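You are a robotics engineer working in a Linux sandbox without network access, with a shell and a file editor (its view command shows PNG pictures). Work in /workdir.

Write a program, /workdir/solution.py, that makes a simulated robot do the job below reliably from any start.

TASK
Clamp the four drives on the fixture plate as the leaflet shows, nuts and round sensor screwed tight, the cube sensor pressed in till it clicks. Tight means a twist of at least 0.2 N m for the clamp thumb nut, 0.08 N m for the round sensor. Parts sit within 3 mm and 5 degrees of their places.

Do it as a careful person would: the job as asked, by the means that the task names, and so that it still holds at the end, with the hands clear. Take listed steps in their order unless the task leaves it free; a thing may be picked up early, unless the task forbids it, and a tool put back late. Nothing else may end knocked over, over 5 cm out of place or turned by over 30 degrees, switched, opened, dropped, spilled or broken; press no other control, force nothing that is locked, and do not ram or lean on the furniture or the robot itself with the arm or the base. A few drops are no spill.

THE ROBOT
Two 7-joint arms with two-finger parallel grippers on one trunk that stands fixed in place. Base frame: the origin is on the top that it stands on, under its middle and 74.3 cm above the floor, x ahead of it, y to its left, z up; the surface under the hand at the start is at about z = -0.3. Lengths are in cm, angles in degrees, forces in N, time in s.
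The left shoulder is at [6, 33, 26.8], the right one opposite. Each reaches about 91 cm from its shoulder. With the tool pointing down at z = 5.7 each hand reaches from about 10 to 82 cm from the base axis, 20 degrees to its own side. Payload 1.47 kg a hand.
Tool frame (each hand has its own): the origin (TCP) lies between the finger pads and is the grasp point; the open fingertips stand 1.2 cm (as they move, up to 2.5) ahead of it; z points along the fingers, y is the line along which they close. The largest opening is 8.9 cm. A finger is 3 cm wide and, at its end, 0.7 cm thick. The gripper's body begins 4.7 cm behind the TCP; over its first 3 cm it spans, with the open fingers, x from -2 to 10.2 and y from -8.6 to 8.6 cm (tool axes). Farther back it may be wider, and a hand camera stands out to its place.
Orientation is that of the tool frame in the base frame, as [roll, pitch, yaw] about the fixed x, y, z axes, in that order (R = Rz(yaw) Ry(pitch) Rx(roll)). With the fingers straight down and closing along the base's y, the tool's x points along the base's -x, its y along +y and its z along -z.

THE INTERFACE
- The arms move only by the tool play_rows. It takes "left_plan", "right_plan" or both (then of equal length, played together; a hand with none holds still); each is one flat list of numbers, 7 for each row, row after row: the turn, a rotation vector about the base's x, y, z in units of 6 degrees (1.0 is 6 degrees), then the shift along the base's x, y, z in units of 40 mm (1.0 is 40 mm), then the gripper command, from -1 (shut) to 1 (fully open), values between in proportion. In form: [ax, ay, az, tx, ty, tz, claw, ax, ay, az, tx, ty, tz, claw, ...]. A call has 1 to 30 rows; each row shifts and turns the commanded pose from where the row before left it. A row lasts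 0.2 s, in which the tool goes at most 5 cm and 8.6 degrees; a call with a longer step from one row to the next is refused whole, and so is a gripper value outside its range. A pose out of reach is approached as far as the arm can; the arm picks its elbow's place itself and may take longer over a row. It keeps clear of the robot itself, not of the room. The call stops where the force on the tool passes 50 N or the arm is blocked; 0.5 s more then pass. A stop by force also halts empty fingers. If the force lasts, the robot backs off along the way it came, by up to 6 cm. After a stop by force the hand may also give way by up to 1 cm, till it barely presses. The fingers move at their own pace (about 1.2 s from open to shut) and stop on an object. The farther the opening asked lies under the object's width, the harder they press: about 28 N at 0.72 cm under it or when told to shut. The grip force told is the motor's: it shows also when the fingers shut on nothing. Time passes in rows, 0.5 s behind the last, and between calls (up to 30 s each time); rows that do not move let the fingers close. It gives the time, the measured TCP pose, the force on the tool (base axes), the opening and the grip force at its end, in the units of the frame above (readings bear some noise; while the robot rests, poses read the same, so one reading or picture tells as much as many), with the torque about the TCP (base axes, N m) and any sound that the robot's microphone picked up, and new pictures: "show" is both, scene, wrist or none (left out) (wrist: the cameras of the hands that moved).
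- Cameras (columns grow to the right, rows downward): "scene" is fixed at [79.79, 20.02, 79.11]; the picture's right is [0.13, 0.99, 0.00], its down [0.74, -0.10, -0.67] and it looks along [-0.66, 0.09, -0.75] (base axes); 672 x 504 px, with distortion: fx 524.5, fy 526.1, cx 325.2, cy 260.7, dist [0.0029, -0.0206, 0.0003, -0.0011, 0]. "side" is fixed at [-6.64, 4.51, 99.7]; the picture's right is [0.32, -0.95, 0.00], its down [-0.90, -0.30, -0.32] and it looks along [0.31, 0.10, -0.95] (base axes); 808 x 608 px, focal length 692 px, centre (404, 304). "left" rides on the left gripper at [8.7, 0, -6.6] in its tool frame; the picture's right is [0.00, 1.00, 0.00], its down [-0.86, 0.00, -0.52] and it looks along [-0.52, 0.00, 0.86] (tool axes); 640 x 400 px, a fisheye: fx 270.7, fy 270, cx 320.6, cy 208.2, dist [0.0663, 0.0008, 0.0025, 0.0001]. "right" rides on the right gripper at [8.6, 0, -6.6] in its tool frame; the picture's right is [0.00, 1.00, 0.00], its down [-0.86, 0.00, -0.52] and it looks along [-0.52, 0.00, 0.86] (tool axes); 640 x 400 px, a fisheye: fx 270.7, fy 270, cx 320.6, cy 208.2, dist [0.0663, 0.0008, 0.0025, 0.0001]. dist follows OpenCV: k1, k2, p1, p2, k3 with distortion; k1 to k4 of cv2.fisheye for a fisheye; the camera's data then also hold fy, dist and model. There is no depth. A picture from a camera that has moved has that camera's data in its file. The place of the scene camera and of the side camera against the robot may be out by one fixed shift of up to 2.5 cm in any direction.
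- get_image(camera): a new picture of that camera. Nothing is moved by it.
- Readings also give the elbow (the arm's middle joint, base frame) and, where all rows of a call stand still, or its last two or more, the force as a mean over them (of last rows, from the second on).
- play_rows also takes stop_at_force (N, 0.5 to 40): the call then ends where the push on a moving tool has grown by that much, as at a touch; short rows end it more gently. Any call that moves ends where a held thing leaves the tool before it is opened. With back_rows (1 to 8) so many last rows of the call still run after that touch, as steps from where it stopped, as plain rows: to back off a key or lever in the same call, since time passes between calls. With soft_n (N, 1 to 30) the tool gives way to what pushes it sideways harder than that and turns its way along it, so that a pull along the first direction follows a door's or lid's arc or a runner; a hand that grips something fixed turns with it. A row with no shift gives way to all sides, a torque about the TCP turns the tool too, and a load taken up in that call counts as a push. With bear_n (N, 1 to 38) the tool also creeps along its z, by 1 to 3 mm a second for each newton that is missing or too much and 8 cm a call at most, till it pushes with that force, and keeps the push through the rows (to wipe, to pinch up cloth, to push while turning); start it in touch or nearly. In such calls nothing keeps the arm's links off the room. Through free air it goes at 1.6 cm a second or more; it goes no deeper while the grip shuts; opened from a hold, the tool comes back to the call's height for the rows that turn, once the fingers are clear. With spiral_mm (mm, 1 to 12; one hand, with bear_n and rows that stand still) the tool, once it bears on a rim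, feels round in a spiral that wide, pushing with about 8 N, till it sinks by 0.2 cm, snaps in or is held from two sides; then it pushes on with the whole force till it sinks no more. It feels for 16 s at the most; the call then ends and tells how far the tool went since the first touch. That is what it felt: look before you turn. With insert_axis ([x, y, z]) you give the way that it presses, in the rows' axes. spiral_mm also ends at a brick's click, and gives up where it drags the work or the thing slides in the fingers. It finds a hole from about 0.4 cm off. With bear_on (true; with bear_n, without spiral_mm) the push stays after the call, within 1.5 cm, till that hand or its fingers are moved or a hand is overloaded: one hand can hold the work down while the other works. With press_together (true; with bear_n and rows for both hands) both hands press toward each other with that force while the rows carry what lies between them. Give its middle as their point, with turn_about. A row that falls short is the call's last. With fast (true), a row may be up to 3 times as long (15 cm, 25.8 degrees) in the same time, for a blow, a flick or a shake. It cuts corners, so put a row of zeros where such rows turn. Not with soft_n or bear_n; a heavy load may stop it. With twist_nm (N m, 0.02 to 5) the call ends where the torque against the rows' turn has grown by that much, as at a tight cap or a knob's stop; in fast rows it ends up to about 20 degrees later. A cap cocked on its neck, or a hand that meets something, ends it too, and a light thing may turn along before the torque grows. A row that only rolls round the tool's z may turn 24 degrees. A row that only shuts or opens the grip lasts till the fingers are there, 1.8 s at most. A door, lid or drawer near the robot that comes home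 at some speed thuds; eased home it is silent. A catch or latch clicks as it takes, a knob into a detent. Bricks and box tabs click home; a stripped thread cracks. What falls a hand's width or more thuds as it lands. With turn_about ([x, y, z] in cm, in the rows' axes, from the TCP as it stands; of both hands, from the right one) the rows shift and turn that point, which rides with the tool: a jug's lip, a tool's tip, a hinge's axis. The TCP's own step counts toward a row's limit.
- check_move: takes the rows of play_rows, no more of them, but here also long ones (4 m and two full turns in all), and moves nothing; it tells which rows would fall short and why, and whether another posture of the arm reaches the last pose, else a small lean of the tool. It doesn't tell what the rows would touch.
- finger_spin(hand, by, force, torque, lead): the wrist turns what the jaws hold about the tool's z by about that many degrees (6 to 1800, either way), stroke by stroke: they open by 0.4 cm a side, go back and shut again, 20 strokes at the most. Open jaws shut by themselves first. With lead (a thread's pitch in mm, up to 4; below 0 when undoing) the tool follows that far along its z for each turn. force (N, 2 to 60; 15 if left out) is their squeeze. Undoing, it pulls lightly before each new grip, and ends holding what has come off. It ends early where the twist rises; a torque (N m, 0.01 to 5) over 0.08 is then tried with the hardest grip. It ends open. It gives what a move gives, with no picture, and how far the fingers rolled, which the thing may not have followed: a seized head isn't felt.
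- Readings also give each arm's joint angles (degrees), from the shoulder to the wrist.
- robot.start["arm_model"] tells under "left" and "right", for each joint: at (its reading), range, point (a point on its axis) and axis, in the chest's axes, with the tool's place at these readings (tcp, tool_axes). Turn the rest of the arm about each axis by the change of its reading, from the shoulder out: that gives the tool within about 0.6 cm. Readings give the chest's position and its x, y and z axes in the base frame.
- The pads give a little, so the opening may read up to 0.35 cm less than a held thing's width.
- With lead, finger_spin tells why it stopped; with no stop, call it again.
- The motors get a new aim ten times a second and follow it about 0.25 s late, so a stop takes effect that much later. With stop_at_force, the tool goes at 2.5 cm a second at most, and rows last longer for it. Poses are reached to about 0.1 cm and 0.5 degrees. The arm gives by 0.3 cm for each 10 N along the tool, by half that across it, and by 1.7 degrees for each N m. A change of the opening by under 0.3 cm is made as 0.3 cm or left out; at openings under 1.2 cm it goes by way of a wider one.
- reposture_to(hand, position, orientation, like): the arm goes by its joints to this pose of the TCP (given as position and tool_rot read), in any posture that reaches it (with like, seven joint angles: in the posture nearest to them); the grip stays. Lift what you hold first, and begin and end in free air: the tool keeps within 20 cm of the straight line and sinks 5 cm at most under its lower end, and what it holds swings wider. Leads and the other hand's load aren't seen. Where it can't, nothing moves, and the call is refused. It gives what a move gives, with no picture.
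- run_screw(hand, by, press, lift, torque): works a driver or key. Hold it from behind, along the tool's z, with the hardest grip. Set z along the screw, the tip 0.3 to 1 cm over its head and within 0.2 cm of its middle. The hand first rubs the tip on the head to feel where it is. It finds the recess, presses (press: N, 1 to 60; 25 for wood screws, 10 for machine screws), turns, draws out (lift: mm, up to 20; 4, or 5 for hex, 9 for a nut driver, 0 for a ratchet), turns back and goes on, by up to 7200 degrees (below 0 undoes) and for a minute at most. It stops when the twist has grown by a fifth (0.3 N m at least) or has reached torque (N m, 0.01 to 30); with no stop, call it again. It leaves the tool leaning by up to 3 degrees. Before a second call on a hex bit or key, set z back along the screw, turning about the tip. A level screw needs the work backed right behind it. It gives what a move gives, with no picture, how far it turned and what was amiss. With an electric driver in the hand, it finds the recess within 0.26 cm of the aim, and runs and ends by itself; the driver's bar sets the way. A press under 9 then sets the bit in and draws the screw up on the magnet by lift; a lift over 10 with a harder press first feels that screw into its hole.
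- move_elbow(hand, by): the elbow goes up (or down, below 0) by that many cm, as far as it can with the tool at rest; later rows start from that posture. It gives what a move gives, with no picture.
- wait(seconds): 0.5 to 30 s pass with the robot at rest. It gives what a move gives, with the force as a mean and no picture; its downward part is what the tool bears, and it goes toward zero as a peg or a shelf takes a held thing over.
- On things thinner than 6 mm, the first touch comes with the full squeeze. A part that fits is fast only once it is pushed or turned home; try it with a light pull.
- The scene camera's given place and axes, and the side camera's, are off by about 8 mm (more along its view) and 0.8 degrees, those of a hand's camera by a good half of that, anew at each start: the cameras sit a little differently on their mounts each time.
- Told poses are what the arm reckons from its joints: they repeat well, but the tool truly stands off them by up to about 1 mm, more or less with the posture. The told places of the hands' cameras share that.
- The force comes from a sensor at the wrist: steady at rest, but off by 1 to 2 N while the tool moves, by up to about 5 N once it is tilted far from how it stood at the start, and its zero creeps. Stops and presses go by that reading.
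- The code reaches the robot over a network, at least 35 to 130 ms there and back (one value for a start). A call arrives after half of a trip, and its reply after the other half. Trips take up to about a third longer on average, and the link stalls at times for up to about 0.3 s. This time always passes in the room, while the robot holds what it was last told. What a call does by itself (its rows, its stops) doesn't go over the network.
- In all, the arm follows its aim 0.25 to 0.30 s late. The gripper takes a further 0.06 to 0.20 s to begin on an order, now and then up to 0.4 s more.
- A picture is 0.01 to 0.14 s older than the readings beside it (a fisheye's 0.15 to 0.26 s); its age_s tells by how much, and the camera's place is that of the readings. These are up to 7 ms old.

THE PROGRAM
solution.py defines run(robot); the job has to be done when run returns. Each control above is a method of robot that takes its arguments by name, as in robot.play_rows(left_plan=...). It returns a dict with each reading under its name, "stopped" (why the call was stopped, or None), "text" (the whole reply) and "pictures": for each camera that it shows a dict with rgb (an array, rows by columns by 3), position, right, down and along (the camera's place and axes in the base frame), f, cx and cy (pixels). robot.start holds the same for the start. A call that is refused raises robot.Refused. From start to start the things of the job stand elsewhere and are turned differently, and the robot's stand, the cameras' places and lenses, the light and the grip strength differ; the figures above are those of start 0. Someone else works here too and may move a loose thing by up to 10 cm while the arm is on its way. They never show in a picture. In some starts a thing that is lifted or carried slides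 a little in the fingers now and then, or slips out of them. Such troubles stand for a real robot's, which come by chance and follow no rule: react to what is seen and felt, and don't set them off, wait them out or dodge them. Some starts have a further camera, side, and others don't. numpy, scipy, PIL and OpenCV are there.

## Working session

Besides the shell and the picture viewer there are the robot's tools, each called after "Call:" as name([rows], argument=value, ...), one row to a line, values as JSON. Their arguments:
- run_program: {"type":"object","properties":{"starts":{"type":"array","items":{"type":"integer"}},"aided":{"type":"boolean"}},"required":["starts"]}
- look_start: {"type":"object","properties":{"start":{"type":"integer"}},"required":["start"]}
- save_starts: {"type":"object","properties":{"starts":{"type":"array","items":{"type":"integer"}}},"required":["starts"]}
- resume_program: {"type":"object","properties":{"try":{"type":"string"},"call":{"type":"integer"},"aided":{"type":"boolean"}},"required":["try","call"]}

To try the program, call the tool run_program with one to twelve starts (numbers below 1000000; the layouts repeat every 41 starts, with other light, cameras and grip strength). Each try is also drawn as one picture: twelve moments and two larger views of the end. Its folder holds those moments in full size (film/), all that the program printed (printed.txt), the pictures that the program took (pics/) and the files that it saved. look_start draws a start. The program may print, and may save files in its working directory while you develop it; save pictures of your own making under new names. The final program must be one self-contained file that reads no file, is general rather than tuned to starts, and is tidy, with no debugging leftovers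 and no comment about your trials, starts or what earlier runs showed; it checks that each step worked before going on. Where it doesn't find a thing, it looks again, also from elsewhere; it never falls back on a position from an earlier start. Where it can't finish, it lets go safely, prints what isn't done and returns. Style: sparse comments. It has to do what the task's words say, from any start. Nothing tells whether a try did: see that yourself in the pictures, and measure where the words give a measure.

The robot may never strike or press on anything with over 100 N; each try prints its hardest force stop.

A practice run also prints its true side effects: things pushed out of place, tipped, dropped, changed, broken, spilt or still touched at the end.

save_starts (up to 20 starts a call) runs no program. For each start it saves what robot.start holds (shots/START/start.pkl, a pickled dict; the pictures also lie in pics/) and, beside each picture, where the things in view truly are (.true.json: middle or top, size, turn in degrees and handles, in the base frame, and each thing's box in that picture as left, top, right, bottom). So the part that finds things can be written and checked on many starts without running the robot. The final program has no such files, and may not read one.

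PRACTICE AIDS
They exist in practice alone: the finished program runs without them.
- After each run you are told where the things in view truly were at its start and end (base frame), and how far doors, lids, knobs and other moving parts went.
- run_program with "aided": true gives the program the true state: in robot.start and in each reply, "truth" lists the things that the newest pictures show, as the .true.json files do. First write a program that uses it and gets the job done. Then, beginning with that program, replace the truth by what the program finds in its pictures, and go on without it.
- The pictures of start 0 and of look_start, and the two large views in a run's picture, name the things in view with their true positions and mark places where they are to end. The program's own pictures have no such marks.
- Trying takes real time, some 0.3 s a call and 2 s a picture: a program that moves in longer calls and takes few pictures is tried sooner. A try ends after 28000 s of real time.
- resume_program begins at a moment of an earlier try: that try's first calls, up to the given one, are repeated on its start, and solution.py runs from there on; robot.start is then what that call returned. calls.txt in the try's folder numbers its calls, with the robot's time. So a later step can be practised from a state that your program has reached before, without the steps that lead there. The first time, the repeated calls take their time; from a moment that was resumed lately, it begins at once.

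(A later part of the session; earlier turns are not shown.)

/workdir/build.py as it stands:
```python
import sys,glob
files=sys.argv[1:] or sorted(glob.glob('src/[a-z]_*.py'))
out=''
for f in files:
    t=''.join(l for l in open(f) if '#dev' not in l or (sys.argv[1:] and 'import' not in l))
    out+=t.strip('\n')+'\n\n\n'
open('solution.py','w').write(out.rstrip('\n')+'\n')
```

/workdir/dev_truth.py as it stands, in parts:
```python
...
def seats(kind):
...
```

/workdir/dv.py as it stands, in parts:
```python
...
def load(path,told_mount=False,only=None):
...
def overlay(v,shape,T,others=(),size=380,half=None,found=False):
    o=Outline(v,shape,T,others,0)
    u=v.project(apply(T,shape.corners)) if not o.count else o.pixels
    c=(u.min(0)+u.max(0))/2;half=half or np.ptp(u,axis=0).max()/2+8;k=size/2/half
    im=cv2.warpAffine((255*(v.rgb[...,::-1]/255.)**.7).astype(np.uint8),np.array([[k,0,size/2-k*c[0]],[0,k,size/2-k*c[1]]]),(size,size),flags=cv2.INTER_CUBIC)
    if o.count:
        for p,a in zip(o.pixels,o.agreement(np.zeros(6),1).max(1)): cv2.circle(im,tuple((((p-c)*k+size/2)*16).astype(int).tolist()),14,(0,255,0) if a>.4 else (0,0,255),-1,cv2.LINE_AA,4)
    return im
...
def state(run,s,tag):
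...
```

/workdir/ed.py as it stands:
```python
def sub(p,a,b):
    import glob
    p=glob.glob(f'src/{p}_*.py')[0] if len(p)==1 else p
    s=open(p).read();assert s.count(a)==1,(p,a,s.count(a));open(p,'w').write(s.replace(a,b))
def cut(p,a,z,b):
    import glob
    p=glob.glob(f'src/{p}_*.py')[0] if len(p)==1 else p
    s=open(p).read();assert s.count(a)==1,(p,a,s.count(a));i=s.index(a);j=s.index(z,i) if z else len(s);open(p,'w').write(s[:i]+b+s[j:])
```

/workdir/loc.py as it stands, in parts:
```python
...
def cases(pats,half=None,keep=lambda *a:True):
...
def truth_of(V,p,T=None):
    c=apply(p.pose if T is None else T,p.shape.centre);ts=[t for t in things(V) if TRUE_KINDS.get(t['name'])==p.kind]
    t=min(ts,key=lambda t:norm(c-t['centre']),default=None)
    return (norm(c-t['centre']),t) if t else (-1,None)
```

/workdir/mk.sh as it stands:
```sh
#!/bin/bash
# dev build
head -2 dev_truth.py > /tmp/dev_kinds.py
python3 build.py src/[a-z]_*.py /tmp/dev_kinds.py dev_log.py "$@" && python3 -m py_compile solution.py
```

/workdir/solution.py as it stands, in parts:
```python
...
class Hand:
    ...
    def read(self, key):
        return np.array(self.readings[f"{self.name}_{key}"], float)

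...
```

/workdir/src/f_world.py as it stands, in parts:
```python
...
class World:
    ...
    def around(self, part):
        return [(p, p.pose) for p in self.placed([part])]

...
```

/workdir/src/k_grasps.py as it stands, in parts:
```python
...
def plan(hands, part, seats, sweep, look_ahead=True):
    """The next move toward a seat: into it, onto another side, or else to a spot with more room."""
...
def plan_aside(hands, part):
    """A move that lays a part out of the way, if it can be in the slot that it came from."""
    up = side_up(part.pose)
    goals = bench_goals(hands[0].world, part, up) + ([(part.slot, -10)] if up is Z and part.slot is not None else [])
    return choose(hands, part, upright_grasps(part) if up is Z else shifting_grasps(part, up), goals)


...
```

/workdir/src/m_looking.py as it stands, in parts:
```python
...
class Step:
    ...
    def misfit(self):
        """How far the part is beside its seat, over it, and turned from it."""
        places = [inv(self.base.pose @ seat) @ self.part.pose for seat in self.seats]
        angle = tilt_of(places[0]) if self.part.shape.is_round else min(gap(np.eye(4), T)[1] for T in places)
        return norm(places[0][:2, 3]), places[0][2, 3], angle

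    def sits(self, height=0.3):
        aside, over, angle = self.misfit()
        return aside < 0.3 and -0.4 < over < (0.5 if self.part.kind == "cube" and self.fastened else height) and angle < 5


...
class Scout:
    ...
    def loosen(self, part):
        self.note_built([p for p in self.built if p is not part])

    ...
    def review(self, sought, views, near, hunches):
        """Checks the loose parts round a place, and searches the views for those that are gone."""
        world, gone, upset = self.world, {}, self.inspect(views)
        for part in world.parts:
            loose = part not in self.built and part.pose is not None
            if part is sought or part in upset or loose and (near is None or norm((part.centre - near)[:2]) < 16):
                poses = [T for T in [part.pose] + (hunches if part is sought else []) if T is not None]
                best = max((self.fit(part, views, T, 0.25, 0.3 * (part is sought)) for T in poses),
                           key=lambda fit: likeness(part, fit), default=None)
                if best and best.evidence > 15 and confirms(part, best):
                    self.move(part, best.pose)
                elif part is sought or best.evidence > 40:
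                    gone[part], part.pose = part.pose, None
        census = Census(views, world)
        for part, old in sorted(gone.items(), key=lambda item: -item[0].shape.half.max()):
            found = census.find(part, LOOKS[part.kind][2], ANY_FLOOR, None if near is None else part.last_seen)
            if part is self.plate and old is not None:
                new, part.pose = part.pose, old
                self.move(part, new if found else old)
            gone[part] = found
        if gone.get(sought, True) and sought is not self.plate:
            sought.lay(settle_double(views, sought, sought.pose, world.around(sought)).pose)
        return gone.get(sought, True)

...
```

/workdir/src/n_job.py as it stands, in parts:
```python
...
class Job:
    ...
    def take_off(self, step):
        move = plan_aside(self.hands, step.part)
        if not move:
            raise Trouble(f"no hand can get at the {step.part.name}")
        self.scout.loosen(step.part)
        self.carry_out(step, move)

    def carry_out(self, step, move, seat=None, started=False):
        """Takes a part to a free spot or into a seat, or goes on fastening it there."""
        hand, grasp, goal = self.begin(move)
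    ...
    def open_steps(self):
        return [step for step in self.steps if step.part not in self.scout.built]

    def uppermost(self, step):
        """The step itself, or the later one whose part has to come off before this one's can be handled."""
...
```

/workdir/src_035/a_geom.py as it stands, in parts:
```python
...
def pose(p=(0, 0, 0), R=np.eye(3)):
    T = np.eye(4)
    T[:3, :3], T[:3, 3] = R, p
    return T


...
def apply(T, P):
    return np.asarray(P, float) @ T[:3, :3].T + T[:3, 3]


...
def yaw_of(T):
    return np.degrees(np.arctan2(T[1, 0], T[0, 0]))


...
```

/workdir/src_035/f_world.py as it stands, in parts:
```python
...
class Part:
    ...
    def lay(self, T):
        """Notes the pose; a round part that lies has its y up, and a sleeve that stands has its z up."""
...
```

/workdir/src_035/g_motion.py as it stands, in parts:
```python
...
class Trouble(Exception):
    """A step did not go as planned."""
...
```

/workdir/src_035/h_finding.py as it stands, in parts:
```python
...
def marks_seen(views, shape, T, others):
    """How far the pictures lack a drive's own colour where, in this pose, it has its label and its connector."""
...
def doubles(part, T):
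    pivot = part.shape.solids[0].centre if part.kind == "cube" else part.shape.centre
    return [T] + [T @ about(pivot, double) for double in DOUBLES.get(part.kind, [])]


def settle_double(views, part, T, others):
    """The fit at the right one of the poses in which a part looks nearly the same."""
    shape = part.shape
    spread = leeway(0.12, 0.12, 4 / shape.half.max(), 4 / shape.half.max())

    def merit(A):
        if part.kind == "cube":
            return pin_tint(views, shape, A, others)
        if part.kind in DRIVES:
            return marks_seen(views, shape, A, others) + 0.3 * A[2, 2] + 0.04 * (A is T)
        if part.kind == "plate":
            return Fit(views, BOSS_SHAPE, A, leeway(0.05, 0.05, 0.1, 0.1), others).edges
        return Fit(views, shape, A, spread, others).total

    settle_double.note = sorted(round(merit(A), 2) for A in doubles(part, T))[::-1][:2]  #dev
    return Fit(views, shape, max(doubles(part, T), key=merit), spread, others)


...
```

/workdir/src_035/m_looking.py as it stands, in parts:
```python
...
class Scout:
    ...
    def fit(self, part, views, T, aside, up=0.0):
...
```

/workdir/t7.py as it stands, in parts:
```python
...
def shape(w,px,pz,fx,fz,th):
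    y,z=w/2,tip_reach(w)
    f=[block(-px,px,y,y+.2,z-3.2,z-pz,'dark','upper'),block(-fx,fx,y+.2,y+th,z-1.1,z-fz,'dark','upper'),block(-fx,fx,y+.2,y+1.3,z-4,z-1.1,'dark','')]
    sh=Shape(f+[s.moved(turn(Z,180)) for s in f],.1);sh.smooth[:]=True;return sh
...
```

```bash
cd /workdir && cat > t89.py <<'E'
from loc import *
for tag,J,st,V in cases(['035_start89','035_start83'],None,lambda p,n,i:'drive' in n):
    S=J.scout;p=st.part;W=J.world;st0=state(*tag.split(':')[0].split('_start'),p.name)[2].part.pose
    print(tag,'pose',None if p.pose is None else (p.centre,yaw_of(p.pose)),'start',apply(st0,p.shape.centre),yaw_of(st0))
    seat=J.plate.pose@st.seats[0]
    for T in (st0,seat):
        f=S.fit(p,V,T,.25,.3)
        if f.edges<.5: continue
        e,t=truth_of(V,p,f.pose);print(t)
        for A in doubles(p,f.pose): print('  ',round(yaw_of(A)),round(A[2,2],2),[round(marks_seen([v],p.shape,A,W.around(p)),2) for v in V])
        if '89' in tag: cv2.imwrite('v/a.png',np.vstack([np.hstack([overlay(v,p.shape,A,W.around(p)) for v in V]) for A in doubles(p,f.pose)[::3]]))
E
python3 t89.py
```

```text
035_start83:49 pose None start [30.069 25.93   3.895] -99.0109997083866
035_start83:71 pose (array([18.829, 11.997,  6.057]), np.float64(-26.42135716887896)) start [30.069 25.93   3.895] -99.0109997083866
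{'name': 'red test drive', 'centre': [18.9, 11.9, 6.1], 'size': [0.7, 10.0, 7.0], 'yaw': -27.0, 'tilt': 8, 'foot_top_z': [2.0, 10.3]}
   -27 0.99 [0.0, np.float64(0.25), 0.0, np.float64(0.12)]
   -27 -0.99 [np.float64(0.0), np.float64(0.26), 0.0, np.float64(0.13)]
   153 -0.99 [np.float64(-0.13), 0.0, np.float64(-0.26), np.float64(-0.13)]
   153 0.99 [np.float64(-0.17), 0.0, np.float64(-0.25), 0.0]
035_start83:81 pose (array([18.863, 11.947,  6.144]), np.float64(-26.734479591131393)) start [30.069 25.93   3.895] -99.0109997083866
{'name': 'red test drive', 'centre': [18.9, 11.9, 6.2], 'size': [0.7, 10.0, 7.0], 'yaw': -27.0, 'tilt': 9, 'foot_top_z': [2.0, 10.4]}
   -27 0.99 [0.0, np.float64(0.12), 0.0, np.float64(0.25)]
   -27 -0.99 [0.0, np.float64(0.13), np.float64(0.0), np.float64(0.26)]
   153 -0.99 [np.float64(-0.31), np.float64(-0.13), np.float64(-0.13), 0.0]
   153 0.99 [np.float64(-0.25), 0.0, np.float64(-0.12), 0.0]
035_start83:87 pose None start [30.069 25.93   3.895] -99.0109997083866
{'name': 'red test drive', 'centre': [19.3, 11.4, 6.2], 'size': [0.7, 10.0, 7.0], 'yaw': -34.0, 'tilt': 9, 'foot_top_z': [2.0, 10.4]}
   -34 0.99 [np.float64(0.17), np.float64(-0.13), 0.0, np.float64(0.25)]
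   -34 -0.99 [np.float64(0.19), 0.0, 0.0, np.float64(0.26)]
   146 -0.99 [np.float64(0.0), np.float64(-0.37), np.float64(-0.15), 0.0]
   146 0.99 [0.0, np.float64(-0.22), np.float64(-0.14), 0.0]
035_start83:111 pose (array([18.843, 11.87 ,  5.924]), np.float64(-27.065847678527653)) start [30.069 25.93   3.895] -99.0109997083866
{'name': 'red test drive', 'centre': [18.9, 11.7, 6.1], 'size': [0.7, 10.0, 7.0], 'yaw': -27.0, 'tilt': 8, 'foot_top_z': [2.0, 10.3]}
   -27 0.99 [0.0, 0.0, np.float64(0.12), np.float64(0.25)]
   -27 -0.99 [np.float64(-0.06), 0.0, np.float64(0.13), np.float64(0.26)]
   153 -0.99 [np.float64(-0.13), np.float64(-0.31), np.float64(0.0), 0.0]
   153 0.99 [np.float64(-0.07), np.float64(-0.25), 0.0, 0.0]
035_start83:121 pose (array([18.848, 11.849,  6.067]), np.float64(-26.5376153933371)) start [30.069 25.93   3.895] -99.0109997083866
{'name': 'red test drive', 'centre': [18.9, 11.8, 6.1], 'size': [0.7, 10.0, 7.0], 'yaw': -27.0, 'tilt': 8, 'foot_top_z': [2.0, 10.3]}
   -27 0.99 [0.0, np.float64(0.12), 0.0, np.float64(0.25)]
   -27 -0.99 [0.0, np.float64(0.13), np.float64(-0.12), np.float64(0.26)]
   153 -0.99 [np.float64(-0.26), np.float64(-0.13), np.float64(-0.13), 0.0]
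   153 0.99 [np.float64(-0.25), 0.0, np.float64(-0.07), 0.0]
035_start83:131 pose (array([19.009, 12.074,  6.055]), np.float64(-27.006367767217025)) start [30.069 25.93   3.895] -99.0109997083866
{'name': 'red test drive', 'centre': [19.0, 12.1, 6.2], 'size': [0.7, 10.0, 7.0], 'yaw': -27.0, 'tilt': 9, 'foot_top_z': [2.0, 10.4]}
   -27 0.99 [0.0, np.float64(0.0), 0.0, np.float64(0.25)]
   -27 -0.99 [0.0, np.float64(0.13), np.float64(-0.06), np.float64(0.26)]
   153 -0.99 [np.float64(-0.36), np.float64(-0.13), np.float64(-0.13), 0.0]
   153 0.99 [np.float64(-0.25), 0.0, np.float64(-0.22), 0.0]
035_start83:141 pose (array([19.02 , 12.204,  6.105]), np.float64(-27.191975106341506)) start [30.069 25.93   3.895] -99.0109997083866
{'name': 'red test drive', 'centre': [19.0, 12.2, 6.2], 'size': [0.7, 10.0, 7.0], 'yaw': -27.0, 'tilt': 9, 'foot_top_z': [2.0, 10.4]}
   -27 0.99 [0.0, np.float64(0.12), 0.0, np.float64(0.19)]
   -27 -0.99 [0.0, np.float64(0.13), np.float64(-0.06), np.float64(0.2)]
   153 -0.99 [np.float64(-0.31), np.float64(-0.13), np.float64(-0.13), 0.0]
   153 0.99 [np.float64(-0.25), 0.0, np.float64(-0.17), 0.0]
035_start89:39 pose None start [20.747 35.512  3.325] -70.30347902542812
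{'name': 'red test drive', 'centre': [20.7, 35.6, 3.3], 'size': [0.7, 10.0, 7.0], 'yaw': -70.0, 'tilt': 0, 'foot_top_z': [-0.2, 6.8]}
   -71 1.0 [0.0, np.float64(0.0), np.float64(0.13), 0.0]
   -71 -1.0 [0.0, 0.0, np.float64(0.13), 0.0]
   109 -1.0 [np.float64(0.0), np.float64(0.0), 0.0, 0.0]
   109 1.0 [np.float64(0.12), 0.0, 0.0, 0.0]
```

View /workdir/v/a.png

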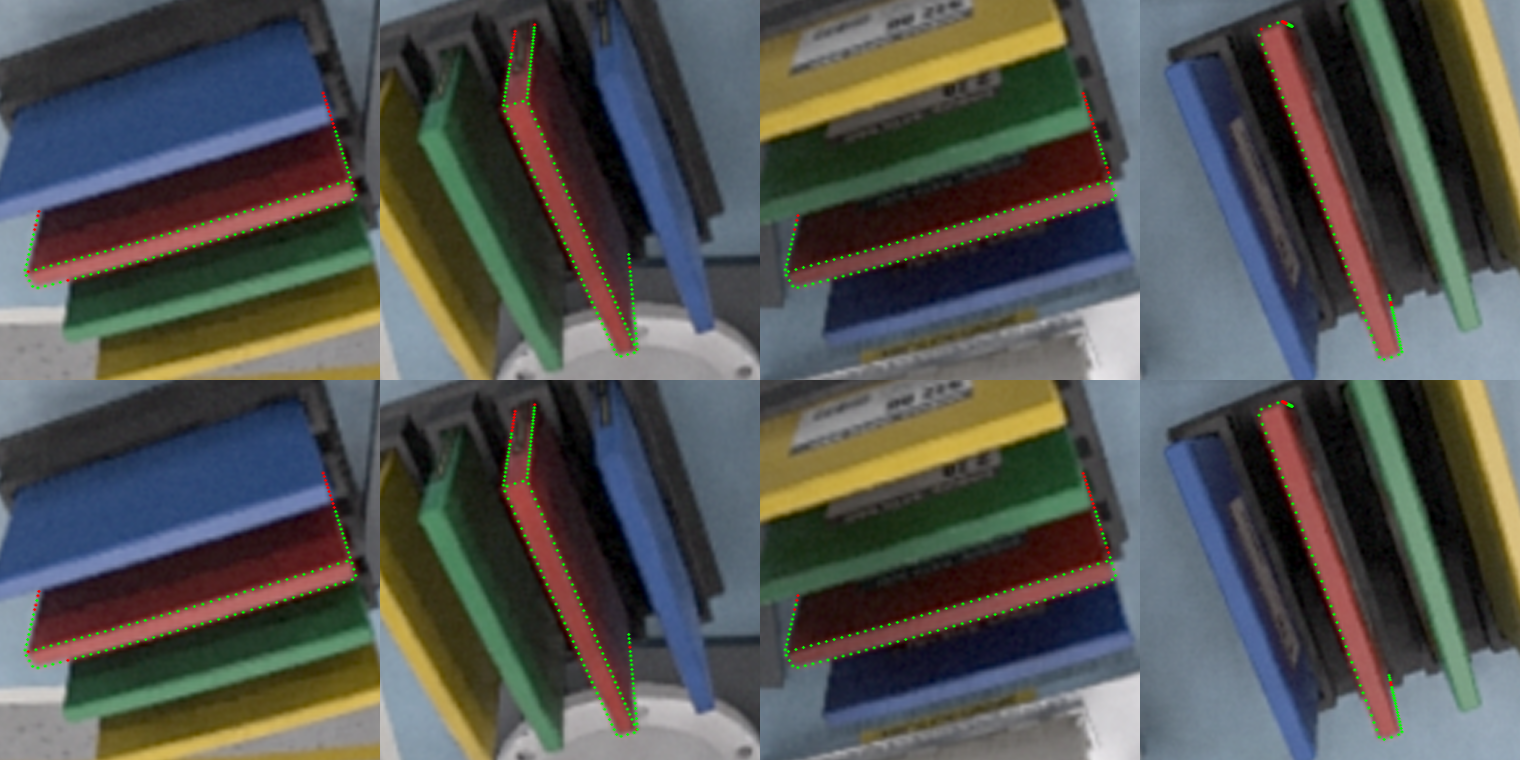

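```bash
cd /workdir && cat > /tmp/e.py <<'E'
from ed import *
sub('h','''def settle_double(views, part, T, others):
    """The fit at the right one of the poses in which a part looks nearly the same."""''','''def settle_double(views, part, T, others, known=False):
    """The fit at the right one of the poses in which a part looks nearly the same."""''')
sub('h','0.04 * (A is T)','(A is T) * (0.45 if known else 0.04)')
sub('m','''        if gone.get(sought, True) and sought is not self.plate:
            sought.lay(settle_double(views, sought, sought.pose, world.around(sought)).pose)''','''        if gone.get(sought, True) and sought is not self.plate:
            sought.lay(settle_double(views, sought, sought.pose, world.around(sought), sought not in gone).pose)''')
E
PYTHONPATH=. python3 /tmp/e.py; cat > t90.py <<'E'
from loc import *
for tag,J,st,V in cases(sys.argv[1:],None):
    S=J.scout;p=st.part;W=J.world;st0=state(*tag.split(':')[0].split('_start'),p.name)[2].part.pose
    for h in J.hands: h.mount=V[0].hand.mount if h.name==V[0].hand.name else h.mount
    seat=J.plate.pose@st.seats[0];t=time.time()
    b0=list(S.built);near=np.mean([v.eye for v in V],0)*[1,1,0] if p.pose is None else p.centre
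    if p.pose is None: p.last_seen=near
    r=S.review(p,V,near,[st0,seat]);print(tag,p.name,r,'upset',[q.name for q in b0 if q not in S.built],'%.0fs'%(time.time()-t))
    s=J.open_steps()[0]
    if s is not st:
        for q in J.open_steps()[:4]:
            if q.part.pose is not None: print('   ',q.part.name,'misfit',np.array(q.misfit()),'err %.2f'%truth_of(V,q.part)[0],truth_of(V,q.part)[1]['tilt'])
            else: print('   ',q.part.name,None)
        if s.part.pose is None: continue
        u=J.uppermost(s);print('   first open',s.part.name,'sits',s.sits(),'uppermost',u.part.name)
        if u is not s:
            t=time.time();m=plan_aside(J.hands,u.part);print('   aside',m and (m[0].name,m[1].cost,m[2][:3,3]),'%.0fs'%(time.time()-t))
            if m:
                u.part.lay(m[2]);u=J.uppermost(s);print('   then',u.part.name)
        if u is s:
            m=plan(J.hands,s.part,[s.base.pose@x for x in s.seats],0);print('   plan',m and (m[0].name,m[1].cost,m[2][:3,3]))
E
OMP_NUM_THREADS=1 python3 t90.py 035_start83 & OMP_NUM_THREADS=1 python3 t90.py 034_start80 > /tmp/o2; wait; cat /tmp/o2
```

```text
035_start83:49 red drive True upset ['second comb'] 29s
    second comb misfit [ 0.627  1.031 72.759] err 0.09 74
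    red drive misfit [ 28.162  -1.677 140.641] err 0.08 90
    yellow drive misfit [22.462 -1.5   71.704] err 0.16 0
    blue drive misfit [15.078 -1.5   71.543] err 0.13 0
   first open second comb sits False uppermost second comb
   plan ('left', np.float64(5.000000000000001), array([15.501, -3.15 ,  0.795]))
035_start83:71 red drive True upset ['second comb'] 22s
    second comb misfit [ 0.714  1.009 72.669] err 0.13 74
    red drive misfit [0.369 0.74  8.212] err 0.03 8
    yellow drive misfit [22.359 -1.5   71.572] err 0.16 0
    blue drive misfit [15.045 -1.5   71.635] err 0.15 0
   first open second comb sits False uppermost red drive
   aside ('left', np.float64(0.0), array([44.401, 25.195, -0.205])) 0s
   then second comb
   plan ('left', np.float64(5.000000000000001), array([15.501, -3.15 ,  0.795]))
035_start83:81 red drive True upset ['second comb'] 22s
    second comb misfit [ 0.696  1.022 72.352] err 0.13 74
    red drive misfit [0.401 0.829 8.84 ] err 0.05 9
    yellow drive misfit [22.386 -1.5   71.56 ] err 0.16 0
    blue drive misfit [15.043 -1.5   71.753] err 0.13 0
   first open second comb sits False uppermost red drive
   aside ('left', np.float64(0.0), array([44.401, 25.195, -0.205])) 0s
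   then second comb
   plan ('left', np.float64(5.000000000000001), array([15.501, -3.15 ,  0.795]))
035_start83:87 red drive True upset ['second comb'] 21s
    second comb misfit [ 0.89   1.084 74.683] err 0.08 75
    red drive misfit [ 0.573  0.797 10.931] err 0.07 9
    yellow drive misfit [22.386 -1.5   71.507] err 0.16 0
    blue drive misfit [14.996 -1.5   71.635] err 0.11 0
   first open second comb sits False uppermost red drive
   aside ('left', np.float64(0.0), array([44.401, 25.195, -0.205])) 0s
   then second comb
   plan ('left', np.float64(5.000000000000001), array([15.501, -3.15 ,  0.795]))
035_start83:111 red drive True upset ['second comb'] 21s
    second comb misfit [ 0.815  1.033 73.52 ] err 0.14 75
    red drive misfit [0.177 0.723 8.15 ] err 0.03 8
    yellow drive misfit [22.372 -1.5   71.874] err 0.15 0
    blue drive misfit [15.046 -1.5   71.709] err 0.15 0
   first open second comb sits False uppermost red drive
   aside ('left', np.float64(0.0), array([44.401, 25.195, -0.205])) 0s
   then second comb
   plan ('left', np.float64(5.000000000000001), array([15.501, -3.15 ,  0.795]))
035_start83:121 red drive True upset ['second comb'] 22s
    second comb misfit [ 0.837  1.051 73.734] err 0.11 75
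    red drive misfit [0.197 0.778 7.939] err 0.07 8
    yellow drive misfit [22.364 -1.5   71.746] err 0.15 0
    blue drive misfit [15.011 -1.5   71.624] err 0.13 0
   first open second comb sits False uppermost red drive
   aside ('left', np.float64(0.0), array([44.401, 25.195, -0.205])) 0s
   then second comb
   plan ('left', np.float64(5.000000000000001), array([15.501, -3.15 ,  0.795]))
035_start83:131 red drive True upset ['second comb'] 21s
    second comb misfit [ 0.878  1.004 73.515] err 0.11 75
    red drive misfit [0.567 0.787 8.445] err 0.09 9
    yellow drive misfit [22.371 -1.5   71.738] err 0.15 0
    blue drive misfit [15.017 -1.5   71.649] err 0.13 0
   first open second comb sits False uppermost red drive
   aside ('left', np.float64(0.0), array([44.401, 25.195, -0.205])) 0s
   then second comb
   plan ('left', np.float64(5.000000000000001), array([15.501, -3.15 ,  0.795]))
035_start83:141 red drive True upset ['second comb'] 21s
    second comb misfit [ 0.948  1.036 74.633] err 0.08 76
    red drive misfit [0.662 0.787 8.613] err 0.09 9
    yellow drive misfit [22.35  -1.5   71.699] err 0.15 0
    blue drive misfit [15.005 -1.5   71.652] err 0.13 0
   first open second comb sits False uppermost red drive
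   aside ('left', np.float64(0.0), array([44.401, 25.195, -0.205])) 0s
   then second comb
   plan ('left', np.float64(5.000000000000001), array([15.501, -3.15 ,  0.795]))
034_start80:85 clamp bar True upset ['green drive'] 5s
    green drive misfit [ 1.275  1.077 15.676] err 0.06 16
    clamp bar misfit [ 0.045  0.871 10.519] err 0.05 11
    first thumb nut misfit [25.907 -9.695  0.   ] err 0.09 0
    second thumb nut misfit [ 19.027 -10.295   0.   ] err 0.06 0
   first open green drive sits False uppermost clamp bar
   aside ('left', np.float64(0.0), array([43.2  , 24.   , -0.237])) 0s
   then green drive
   plan ('left', np.float64(2.0943951023931953), array([28.827,  6.16 ,  1.858]))
034_start80:94 clamp bar True upset ['green drive'] 4s
    green drive misfit [ 1.214  1.08  15.617] err 0.06 16
    clamp bar misfit [ 0.03   0.869 10.467] err 0.02 11
    first thumb nut misfit [25.892 -9.695  0.   ] err 0.09 0
    second thumb nut misfit [ 19.044 -10.295   0.   ] err 0.06 0
   first open green drive sits False uppermost clamp bar
   aside ('left', np.float64(0.0), array([43.2  , 24.   , -0.237])) 0s
   then green drive
   plan ('right', np.float64(4.494395102393195), array([28.852,  6.147,  1.858]))
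034_start80:103 clamp bar True upset ['green drive'] 5s
    green drive misfit [ 1.13   1.047 15.433] err 0.06 16
    clamp bar misfit [ 0.074  0.875 10.527] err 0.07 11
    first thumb nut misfit [25.872 -9.695  0.   ] err 0.09 0
    second thumb nut misfit [ 19.032 -10.295   0.   ] err 0.06 0
   first open green drive sits False uppermost clamp bar
   aside ('left', np.float64(0.0), array([43.2  , 24.   , -0.237])) 0s
   then green drive
   plan ('left', np.float64(2.0943951023931953), array([28.846,  6.125,  1.858]))
034_start80:112 clamp bar True upset ['green drive'] 4s
    green drive misfit [ 1.166  1.047 15.453] err 0.07 16
    clamp bar misfit [ 0.043  0.864 10.565] err 0.05 11
    first thumb nut misfit [25.908 -9.695  0.   ] err 0.09 0
    second thumb nut misfit [ 19.027 -10.295   0.   ] err 0.06 0
   first open green drive sits False uppermost clamp bar
   aside ('left', np.float64(0.0), array([43.2  , 24.   , -0.237])) 0s
   then green drive
   plan ('right', np.float64(4.494395102393195), array([28.822,  6.158,  1.858]))
034_start80:143 clamp bar True upset ['green drive'] 4s
    green drive misfit [ 0.974  0.932 15.131] err 0.06 16
    clamp bar misfit [19.968 -9.122  4.591] err 0.07 0
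    first thumb nut misfit [25.881 -9.695  0.   ] err 0.08 0
    second thumb nut misfit [ 19.044 -10.295   0.   ] err 0.05 0
   first open green drive sits False uppermost green drive
   plan ('right', np.float64(4.494395102393195), array([28.806,  6.131,  1.858]))
034_start80:154 clamp bar True upset ['green drive'] 4s
    green drive misfit [ 0.975  0.966 15.121] err 0.07 16
    clamp bar misfit [20.063 -9.12   4.298] err 0.08 0
    first thumb nut misfit [25.885 -9.695  0.   ] err 0.08 0
    second thumb nut misfit [ 19.072 -10.295   0.   ] err 0.05 0
   first open green drive sits False uppermost green drive
   plan ('right', np.float64(4.494395102393195), array([28.822,  6.129,  1.858]))
034_start80:163 clamp bar True upset ['green drive'] 5s
    green drive misfit [ 0.979  0.985 15.502] err 0.06 16
    clamp bar misfit [ 0.076  0.861 10.5  ] err 0.07 11
    first thumb nut misfit [25.903 -9.695  0.   ] err 0.08 0
    second thumb nut misfit [ 19.039 -10.295   0.   ] err 0.05 0
   first open green drive sits False uppermost clamp bar
   aside ('left', np.float64(0.0), array([43.2  , 22.8  , -0.237])) 0s
   then green drive
   plan ('right', np.float64(4.494395102393195), array([28.78 ,  6.146,  1.858]))
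034_start80:174 clamp bar True upset ['green drive'] 4s
    green drive misfit [ 0.987  1.012 15.541] err 0.06 16
    clamp bar misfit [ 0.136  0.896 10.624] err 0.09 11
    first thumb nut misfit [25.876 -9.695  0.   ] err 0.08 0
    second thumb nut misfit [ 19.086 -10.295   0.   ] err 0.05 0
   first open green drive sits False uppermost clamp bar
   aside ('left', np.float64(0.0), array([43.2  , 22.8  , -0.237])) 0s
   then green drive
   plan ('left', np.float64(2.0943951023931953), array([28.828,  6.114,  1.858]))
```

```bash
cd /workdir && cat > /tmp/e.py <<'E'
from ed import *
sub('n','''        move = plan_aside(self.hands, step.part)
        if not move:
            raise Trouble(f"no hand can get at the {step.part.name}")
        self.scout.loosen(step.part)
''','''        self.scout.loosen(step.part)
        move = plan_aside(self.hands, step.part)
        if not move:
            raise Trouble(f"no hand can get at the {step.part.name}")
''')
E
PYTHONPATH=. python3 /tmp/e.py; sed -i '/^_do0=Job.do/d;/^Job.do=lambda/d' resume.py; python3 - <<'E'
import pickle
for r,i in (('035_start83',71),('034_start80',85)):
    D=pickle.load(open(f'/workdir/runs/{r}/views.pkl','rb'));print(r,D[i]['n'])
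E
python3 resume.py 035 83 "red drive"; ls runs | tail -3
```

```text
035_start83 461
034_start80 483
call 220
035_start93
035_start94
035_start95
```

Call:
resume_program(try="035_start83", call=461, aided=true)

```text
start 83: the program ran to its end; ended at 1980 s after 552 calls; force stops 0; side effects: none; picture: runs/036_start83/film.png
truly, at the start (base frame, cm): fixture plate middle [22.4, 10.1, 5.5], turned -28.0 degrees; comb block middle [49.6, 24.7, 1.4], turned -80.0 degrees; comb block middle [47.0, -5.6, 1.4], turned 75.0 degrees; red test drive middle [30.0, 25.9, 4.0], turned -99.0 degrees; yellow test drive middle [30.8, 31.0, 4.0], turned -99.0 degrees; blue test drive middle [29.6, 23.3, 4.0], turned -99.0 degrees; green test drive middle [30.4, 28.5, 4.0], turned -99.0 degrees; spacer sleeve middle [37.9, -5.5, 4.1], turned -95.0 degrees; spacer sleeve middle [37.4, -11.1, 4.1], turned -95.0 degrees; clamp bar middle [41.9, 7.8, 0.7], turned -95.0 degrees; clamp thumb nut middle [35.9, -15.9, 0.8], turned -107.0 degrees; clamp thumb nut middle [15.5, -16.3, 0.8], turned 89.0 degrees; round sensor middle [36.3, 10.2, 0.7], turned 171.0 degrees; cube sensor middle [42.6, -16.2, 0.7], turned -84.0 degrees; drive fixture leaflet middle [61.5, 0.3, 13.1], turned -95.0 degrees; drive holder middle [30.2, 27.2, 1.1], turned -99.0 degrees
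truly, at the end (base frame, cm): fixture plate middle [22.4, 10.3, 5.5], turned -26.0 degrees; comb block middle [24.6, 14.7, 2.7], turned 154.0 degrees; comb block middle [20.2, 5.9, 2.7], turned -26.0 degrees; red test drive middle [18.9, 12.0, 5.5], turned -26.0 degrees; yellow test drive middle [21.2, 10.9, 5.5], turned -27.0 degrees; blue test drive middle [23.6, 9.8, 5.5], turned -27.0 degrees; green test drive middle [25.9, 8.6, 5.5], turned -27.0 degrees; spacer sleeve middle [15.9, 13.5, 5.3], turned -90.0 degrees; spacer sleeve middle [28.9, 7.1, 5.3], turned -80.0 degrees; clamp bar middle [22.4, 10.3, 9.8], turned -26.0 degrees; clamp thumb nut middle [16.0, 13.5, 11.1], turned -35.0 degrees; clamp thumb nut middle [28.9, 7.1, 11.1], turned 86.0 degrees; round sensor middle [26.7, 2.4, 3.8], turned -82.0 degrees; cube sensor middle [22.4, 10.3, 11.3], turned 154.0 degrees
Trying again: the red drive is no longer where it was.
The fixture is built.
```

```bash
cd /workdir; grep -n "LOCATE\|TROUBLE\|STEP\|PLAN\|DONE\|END\|leant\|hardest" runs/036_start83/log.txt | cut -c1-200
```

```text
1:STEP red drive call 220 t 826.5
2:PLAN red drive sweep 0 ('right', 'cost 2.1', 'open 1.35', 'seat', array([18.81, 12.04,  1.9 ])) 1s
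12:TROUBLE the red drive is no longer where it was
13:LOCATE red drive
32:LOCATED red drive [18.68 11.79  6.14] off[-0.02 -0.01 -0.06] yaw-0.8 tilt9.0/9
33:DONE red drive [17.87 -1.5  71.57]
34:STEP second comb call 244 t 865.7
58:PLAN second comb sweep 0 ('right', 'cost 7.0', 'open 3.90', 'bench', array([43.1 , 24.45,  0.8 ])) 2s
84:PLAN second comb sweep 0 ('left', 'cost 0.0', 'open 4.20', 'bench', array([43.1 , 24.45,  5.1 ])) 2s
113:PLAN second comb sweep 0 ('left', 'cost 0.0', 'open 3.20', 'bench', array([44.4, 25.2, -0.2])) 1s
139:PLAN second comb sweep 0 ('left', 'cost 2.1', 'open 3.20', 'seat', array([24.6, 14.4,  1.1])) 0s
174:DONE second comb [ 0.2  -0.1   0.24]
175:STEP red drive call 407 t 1131.2
176:PLAN red drive sweep 0 ('left', 'cost 2.1', 'open 1.35', 'seat', array([18.78, 11.95,  1.9 ])) 1s
202:DONE red drive [ 0.12 -0.02  0.07]
203:STEP yellow drive call 436 t 1174.0
204:PLAN yellow drive sweep 0 ('left', 'cost 0.0', 'open 1.35', 'seat', array([21.28, 10.86,  1.9 ])) 1s
230:DONE yellow drive [0.11 0.05 0.05]
231:STEP blue drive call 465 t 1215.1
232:PLAN blue drive sweep 0 ('right', 'cost 2.1', 'open 1.35', 'seat', array([23.58,  9.6 ,  1.9 ])) 0s
263:DONE blue drive [0.12 0.03 0.57]
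264:STEP green drive call 499 t 1269.5
265:PLAN green drive sweep 0 ('right', 'cost 2.1', 'open 1.35', 'seat', array([25.88,  8.36,  1.9 ])) 0s
291:DONE green drive [0.08 0.06 0.56]
292:STEP first sleeve call 528 t 1312.3
293:PLAN first sleeve sweep 0 ('right', 'cost 2.8', 'open 3.00', 'seat', array([16.  , 13.48,  1.58])) 1s
322:DONE first sleeve [ 0.07 -0.1   0.  ]
323:STEP second sleeve call 558 t 1356.6
324:PLAN second sleeve sweep 0 ('right', 'cost 0.0', 'open 3.00', 'seat', array([28.87,  6.89,  1.58])) 0s
349:DONE second sleeve [ 0.19 -0.07  0.  ]
350:STEP clamp bar call 584 t 1393.9
351:PLAN clamp bar sweep 0 ('right', 'cost 0.0', 'open 4.20', 'seat', array([22.44, 10.18,  8.9 ])) 0s
376:DONE clamp bar [0.05 0.08 0.14]
377:STEP first thumb nut call 610 t 1429.4
378:PLAN first thumb nut sweep 30 ('right', 'cost 0.0', 'open 3.86', 'seat', array([16.09, 13.52, 10.1 ])) 2s
408:DONE first thumb nut [0.02 0.11 0.  ]
409:STEP second thumb nut call 640 t 1632.6
410:PLAN second thumb nut sweep 30 ('left', 'cost 0.0', 'open 3.86', 'seat', array([28.74,  6.86, 10.1 ])) 1s
447:DONE second thumb nut [0.09 0.22 0.  ]
448:STEP cube sensor call 677 t 1840.7
449:LOCATE cube sensor
459:LOCATED cube sensor [ 42.64 -16.23   0.74] off[ 0.04 -0.03  0.04] yaw7.7 tilt91.0/90
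460:PLAN cube sensor sweep 0 ('right', 'cost 0.0', 'open 2.77', 'bench', array([43.2,  4.8, -0.2])) 1s
489:PLAN cube sensor sweep 0 ('right', 'cost 0.0', 'open 2.80', 'seat', array([22.46, 10.34, 10.1 ])) 0s
527:DONE cube sensor [0.04 0.19 0.  ]
531:END t 1979.5 real 2751 MB 353
```

```bash
cd /workdir
python3 resume.py 034 80 "clamp bar"
```

```text
call 405
```

Call:
resume_program(try="034_start80", call=483, aided=true)

```text
start 80: the program ran to its end; ended at 1635 s after 298 calls; force stops 0; side effects: none; picture: runs/037_start80/film.png
truly, at the start (base frame, cm): fixture plate middle [29.2, 10.0, 5.4], turned -95.0 degrees; comb block middle [46.8, 16.9, 1.3], turned 94.0 degrees; comb block middle [44.6, -14.6, 1.3], turned 96.0 degrees; red test drive middle [27.4, 25.6, 3.9], turned -96.0 degrees; yellow test drive middle [27.9, 30.7, 3.9], turned -96.0 degrees; blue test drive middle [27.1, 23.0, 3.9], turned -96.0 degrees; green test drive middle [27.7, 28.2, 3.9], turned -96.0 degrees; spacer sleeve middle [35.1, -4.1, 4.0], turned -89.0 degrees; spacer sleeve middle [35.2, -9.7, 4.0], turned -89.0 degrees; clamp bar middle [40.5, 8.9, 0.6], turned -97.0 degrees; clamp thumb nut middle [11.1, -4.8, 0.7], turned -84.0 degrees; clamp thumb nut middle [30.6, -8.7, 1.3], turned 159.0 degrees; round sensor middle [44.4, -3.1, 0.6], turned 139.0 degrees; cube sensor middle [15.2, -7.2, 0.6], turned 67.0 degrees; drive fixture leaflet middle [60.3, -0.3, 13.0], turned -95.0 degrees; peg board middle [28.9, -6.9, 0.9], turned -89.0 degrees
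truly, at the end (base frame, cm): fixture plate middle [29.2, 10.0, 5.4], turned -95.0 degrees; comb block middle [34.0, 9.6, 2.6], turned 85.0 degrees; comb block middle [24.3, 10.5, 2.6], turned -95.0 degrees; red test drive middle [29.5, 13.9, 5.4], turned -95.0 degrees; yellow test drive middle [29.2, 11.3, 5.4], turned -95.0 degrees; blue test drive middle [29.0, 8.7, 5.4], turned -95.0 degrees; green test drive middle [28.8, 6.1, 5.4], turned -95.0 degrees; spacer sleeve middle [29.8, 17.2, 5.2], turned -93.0 degrees; spacer sleeve middle [28.5, 2.9, 5.2], turned -88.0 degrees; clamp bar middle [29.1, 10.0, 9.7], turned -95.0 degrees; clamp thumb nut middle [28.6, 2.8, 11.0], turned -125.0 degrees; clamp thumb nut middle [29.8, 17.2, 11.0], turned 126.0 degrees; round sensor middle [23.4, 3.1, 3.7], turned 96.0 degrees; cube sensor middle [29.1, 10.0, 11.2], turned -95.0 degrees
Trying again: the clamp bar is no longer where it was.
Trying again: the cube sensor slipped out of the fingers.
The fixture is built.
```

```bash
cd /workdir && cp -r src src_037 && python3 build.py && cat > unused.py <<'E'
import ast,collections,re
src=open('solution.py').read();t=ast.parse(src)
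load=collections.Counter();store=collections.Counter()
for n in ast.walk(t):
    if isinstance(n,ast.Name): (load if isinstance(n.ctx,ast.Load) else store)[n.id]+=1
    elif isinstance(n,ast.Attribute): (load if isinstance(n.ctx,ast.Load) else store)[n.attr]+=1
    elif isinstance(n,(ast.FunctionDef,ast.ClassDef)): store[n.name]+=1
    elif isinstance(n,ast.alias): store[(n.asname or n.name).split('.')[0]]+=1
print('unused',[k for k in store if not load[k]])
for f in ast.walk(t):
    if isinstance(f,ast.FunctionDef):
        L={n.id for n in ast.walk(f) if isinstance(n,ast.Name) and isinstance(n.ctx,ast.Load)}
        S={n.id for n in ast.walk(f) if isinstance(n,ast.Name) and isinstance(n.ctx,ast.Store)}|{a.arg for a in f.args.args}
        if S-L-{'_'}: print(f.name,S-L-{'_'})
L=src.split('\n');print(len(L),'lines;',{w:sum(len(l)>w for l in L) for w in (100,110,120,125,130,135)})
E
python3 unused.py; awk 'length>120 {print FILENAME":"FNR": "$0}' src/*.py | grep -v '#dev'
```

```text
unused ['run', '__init__', '_']
sight_load {'self'}
offer {'self'}
screw {'self'}
press {'self'}
press_from_above {'cube'}
2298 lines; {100: 236, 110: 136, 120: 55, 125: 30, 130: 9, 135: 3}
src/c_shapes.py:131:     solids = [block(-9, 9, -6.8, 6.8, 0, PLATE_TOP - 0.06, "pale", "top"), rod(1.0, PLATE_TOP, BOSS_TOP, "steel", at=BOSS),
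src/c_shapes.py:136:         solids += [rod(1.25, PLATE_TOP, COLLAR_TOP, "steel", at=at), rod(0.4, COLLAR_TOP, STUD_TOP, "steel", "upper", at)]
src/c_shapes.py:161:                   block(-8.6, 8.6, -1.5, 1.5, 0.03, top - 0.03, "steel", ""), block(-8.6, 8.6, -1.5, 1.5, 0.03, 0, "pale", "top")]
src/c_shapes.py:162:                  + [rod(0.5, *face, "hole", "top", (x, 0)) for x in (-STUD_X, STUD_X) for face in ((top, top + 0.005), (0, -0.005))]
src/c_shapes.py:164:                  [((0, 0, top / 2), (8.6, 1.5, top / 2), False), ((0, 0, CLIP_TOP / 2), (1.13, 1.13, CLIP_TOP / 2), False)])
src/c_shapes.py:183:     "cube": Shape([block(-0.785, 0.785, -0.785, 0.785, 0, 1.585, "purple"), rod(0.26, 1.6, 2.2, "olive", sides=16)], 0.1),
src/c_shapes.py:185:                    [((0, 0, BOARD_TOP / 2), (5, 9, BOARD_TOP / 2), False)] + [((*p, 1.1), (0.4, 0.4, 1.1), True) for p in PEGS]),
src/c_shapes.py:186:     "rack": Shape([block(-5.5, 5.5, -6, 6, 0, RACK_FLOOR, "dark"), block(-4.75, 4.75, -5.5, 5.5, RACK_FLOOR, 2.4, "dark", "")],
src/c_shapes.py:195: SHAPES.update({f"full {holder}": Shape(SHAPES[holder].solids + [s.moved(T) for kind, T in stock for s in SHAPES[kind].solids], 0.35)
src/c_shapes.py:209:     finger = [block(-1.5, 1.5, y, y + 0.7, z - 3.8, z, "dark"), block(-1.3, 1.3, y + 0.7, y + 1.35, z - 4.5, z - 1.2, "dark", ""),
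src/d_vision.py:48:             self.spheres += list(np.c_[C[0], r][(link < 5) | (side is not hand)]) + list(beads(C[0, 0], C[0, 0] - 24 * Z, 5.5, 5))
src/d_vision.py:83:         return (pixels > 2).all(-1) & (pixels < np.array(self.rgb.shape[1::-1]) - 3).all(-1) & (norm(pixels - self.middle) < 305)
src/d_vision.py:153:         self.weights = np.minimum(norm(along), 4) / 4 * np.where(rim, 1, 0.5) * np.where(shape.paints[seen] == "steel", 0.5, 1)
src/d_vision.py:164:         self.offsets = (best + 3 + np.clip((after - before) / (4 * here - 2 * before - 2 * after + 1e-6), -1, 1)) / 2 - span
src/d_vision.py:167:         self.trust = contrast ** 2 / (contrast ** 2 + 0.07 ** 2) * np.where(wrong & ~sheen, 0.35, 1) * (0.7 + np.minimum(contrast, 0.3))
src/d_vision.py:188:         for stage, (reach, blurs) in enumerate(((2.5 * sizes.max(), (2.5, 2, 1.5)), (0.1, (2, 1.4, 1, 1)), (0, (1, 0.7, 0.7)))):
src/d_vision.py:189:             self.outlines = outlines = [o for o in (Outline(v, shape, self.pose, others, reach) for v in views) if o.count]
src/d_vision.py:212:         J = np.concatenate([o.rates for o in outlines]) * np.sqrt(weights)[:, None] * np.repeat([1, 1 / shape.half.max()], 3)
src/d_vision.py:216:             self.paint = np.exp(np.average(np.log((right + 0.05 * area + 0.2) / (1.05 * area + 0.7)), weights=np.sqrt(area)))
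src/d_vision.py:242:     return np.kron(np.eye(2), axes) * np.r_[np.broadcast_to(aside, 2), up, np.radians(np.r_[np.broadcast_to(tilt, 2), yaw])]
src/d_vision.py:266:         spots.append((view.rays(np.array([k.pt for k in keys]))[small], np.sqrt(looks / looks.sum(1, keepdims=True))[small]))
src/f_world.py:37:         return np.min([body_distance(local - centre, half, is_round) for centre, half, is_round in self.shape.bodies], 0)
src/f_world.py:92:         return np.minimum(on_map(self.leaflets, feet), ROAM - np.hypot(P[..., 0] - 6, np.maximum(np.abs(P[..., 1]) - 33, 0)))
src/f_world.py:125:         return self.level + max((FLOORS.get(p.kind, 0) for p in self.placed([part]) if p.distance(below) < 0), default=0)
src/f_world.py:140:     return ndimage.map_coordinates(values, np.moveaxis((P[..., :2] - GRID[0, 0]) / CELL, -1, 0), order=1, mode="nearest")
src/g_motion.py:84:             if "out of reach" in reply["text"] and not reply["stopped"] and np.any(np.array(gap(self.pose, T)) > (0.25, 3)):
src/g_motion.py:157:         return np.min([(room - r[out]).min(1), between(range(2, 9), far, far_radii) - 3.5, between((4, 5), *own((0, 1))) - 0.2,
src/g_motion.py:214:         vias = vias[np.argsort(sum(norm(vias - q) + weight * norm(tips - self.arm.forward(q)[:3, 3]) for q in (start, goal)))]
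src/g_motion.py:233:         if norm(path - np.linspace(path[0], path[-1], 15)).max() > 16 or path[:, 2].min() < path[[0, -1], 2].min() - 3.5:
src/g_motion.py:249:         reply = self.call("reposture_to", hand=self.name, position=T[:3, 3].tolist(), orientation=angles.tolist(), like=q.tolist())
src/h_finding.py:71:                 weight = np.float32(view.open_area[at] * view.frames(pixels) * np.minimum(40 / norm(P - view.eye), 1.3) ** 3)
src/h_finding.py:82:         inside = [(P[i], colours[i]) for i in rng.permutation(np.flatnonzero(upper & np.isin(colours, list(self.views[0].masks))))[:70]]
src/h_finding.py:100:                 steps, stride = np.round((spin(2, np.radians(yaws)) @ point)[:, :2] / CELL).astype(int), [padded.shape[1], 1]
src/h_finding.py:125:             cells = np.argwhere(area)[world.part_distance(on_grid(self.level + base)[area], [part]) < (0.7 if base else np.inf)]
src/h_finding.py:151:             fits += ranked([A @ about(shape.centre, turn(axis, angle)) for fit in fits[:3] for A in doubles(part, fit.pose)[:4]
src/h_finding.py:193:             total += facing * np.mean(view.sees(P, others) * (0.5 - view.lookup(view.masks[shape.solids[0].paint], view.project(P))))
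src/k_grasps.py:70:         for depth, spare, offset, lean in itertools.product((2.2, 0.9), (0.9, 0.45), (0, -1, 1), np.radians((0, -20, 20, -40, 40))):
src/k_grasps.py:108:     return hand.postures([raised(T, hand.world, part, inv(grasp.tool)), T] + swings(T, 1.3 * sweep)[::6])[1].min(initial=np.inf)
src/k_grasps.py:168:     room = np.min([on_map(world.bare, P) - 1, world.part_distance(P, [part], 8.0), world.robot_distance(P) - 5, P[:, 0] - 10], 0)
src/k_grasps.py:202:             elsewhere = [goal for goal in bench_goals(world, part, up) if np.any(np.array(gap(goal[0], part.pose)) > (3, 20))]
src/k_grasps.py:222:         return np.min([world.distance(P + slide, [part]), world.robot_distance(P + slide) - 2, on_map(world.bare, P + slide)], 0)
src/k_grasps.py:256:     return choose(hands, plate, [Grasp(stud, -Z, turn(Z, way)[:3, 1], 0.8, 1.6, 0) for way in ANY_WAY], goals, 0, lambda goal: 0)
src/m_looking.py:27:         return aside < 0.3 and -0.4 < over < (0.5 if self.part.kind == "cube" and self.fastened else height) and angle < 5
src/m_looking.py:34:         *(Step(Part("comb", f"{nth} comb"), plate, flat(0, side * POCKET_Y, POCKET_FLOOR, 90 + 90 * side), [0], RIM_TOP - POCKET_FLOOR)
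src/m_looking.py:38:         *(Step(Part("sleeve", f"{nth} sleeve"), plate, shift(side * STUD_X, 0, SLEEVE_SEAT), ANY_WAY, STUD_TOP - SLEEVE_SEAT)
src/m_looking.py:51:     "right": [(26, -12, 36, 10, 12), (26, -4, 36, -70, 14), (38, -40, 36, -140, 5), (45, -8, 36, 180, 5), (34, 12, 34, 120, 8),
src/m_looking.py:53:     "left": [(28, 60, 38, 10, 12), (33, 44, 38, -85, 14), (46, 40, 38, 180, 5), (44, 16, 36, 160, 5), (32, 16, 36, 80, 14),
src/m_looking.py:85:         solids = [s.moved(inv(self.plate.pose) @ p.pose) for p in parts if p.kind not in FASTENED for s in p.shape.solids]
src/m_looking.py:110:                 poses = (camera_pose(*(point[:2] - radius * out), self.world.level + 27, heading, 6) for radius in (15, 10, 4))
src/m_looking.py:232:         best = max([steady] + slid, key=lambda fit: fit.firmness + fit.score + 0.12 * (fit is steady) - gap(T, fit.pose)[1] / 50)
src/n_job.py:18:     odds = (1 + norm(SEAT_ERRORS / (0.26, 0.26, 1.1 * lever)) ** 2) ** -3 * np.prod(1 - 0.85 * np.exp(-(away / 0.09) ** 4), -1)
src/n_job.py:19:     odds *= sum(np.exp(-200 * len(touches) * np.var(heights - np.minimum(away, chamfer), -1)) for chamfer in (0, 0.15, 0.3))
src/n_job.py:81:         """Carries the load to just over a place, given on a base part or else in the room; gives the tool's pose for it."""
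src/n_job.py:126:             if not hand.feel(shift(z=0.6) @ hand.aim, 4 if threaded else 10, 1.5) and threaded and at[2, 3] < entry + 0.3:
src/n_job.py:280:             spots = sorted(bench_goals(self.world, hand.load, side_up(origin)), key=lambda goal: goal[1] + gap(goal[0], origin)[1] / 30)
```

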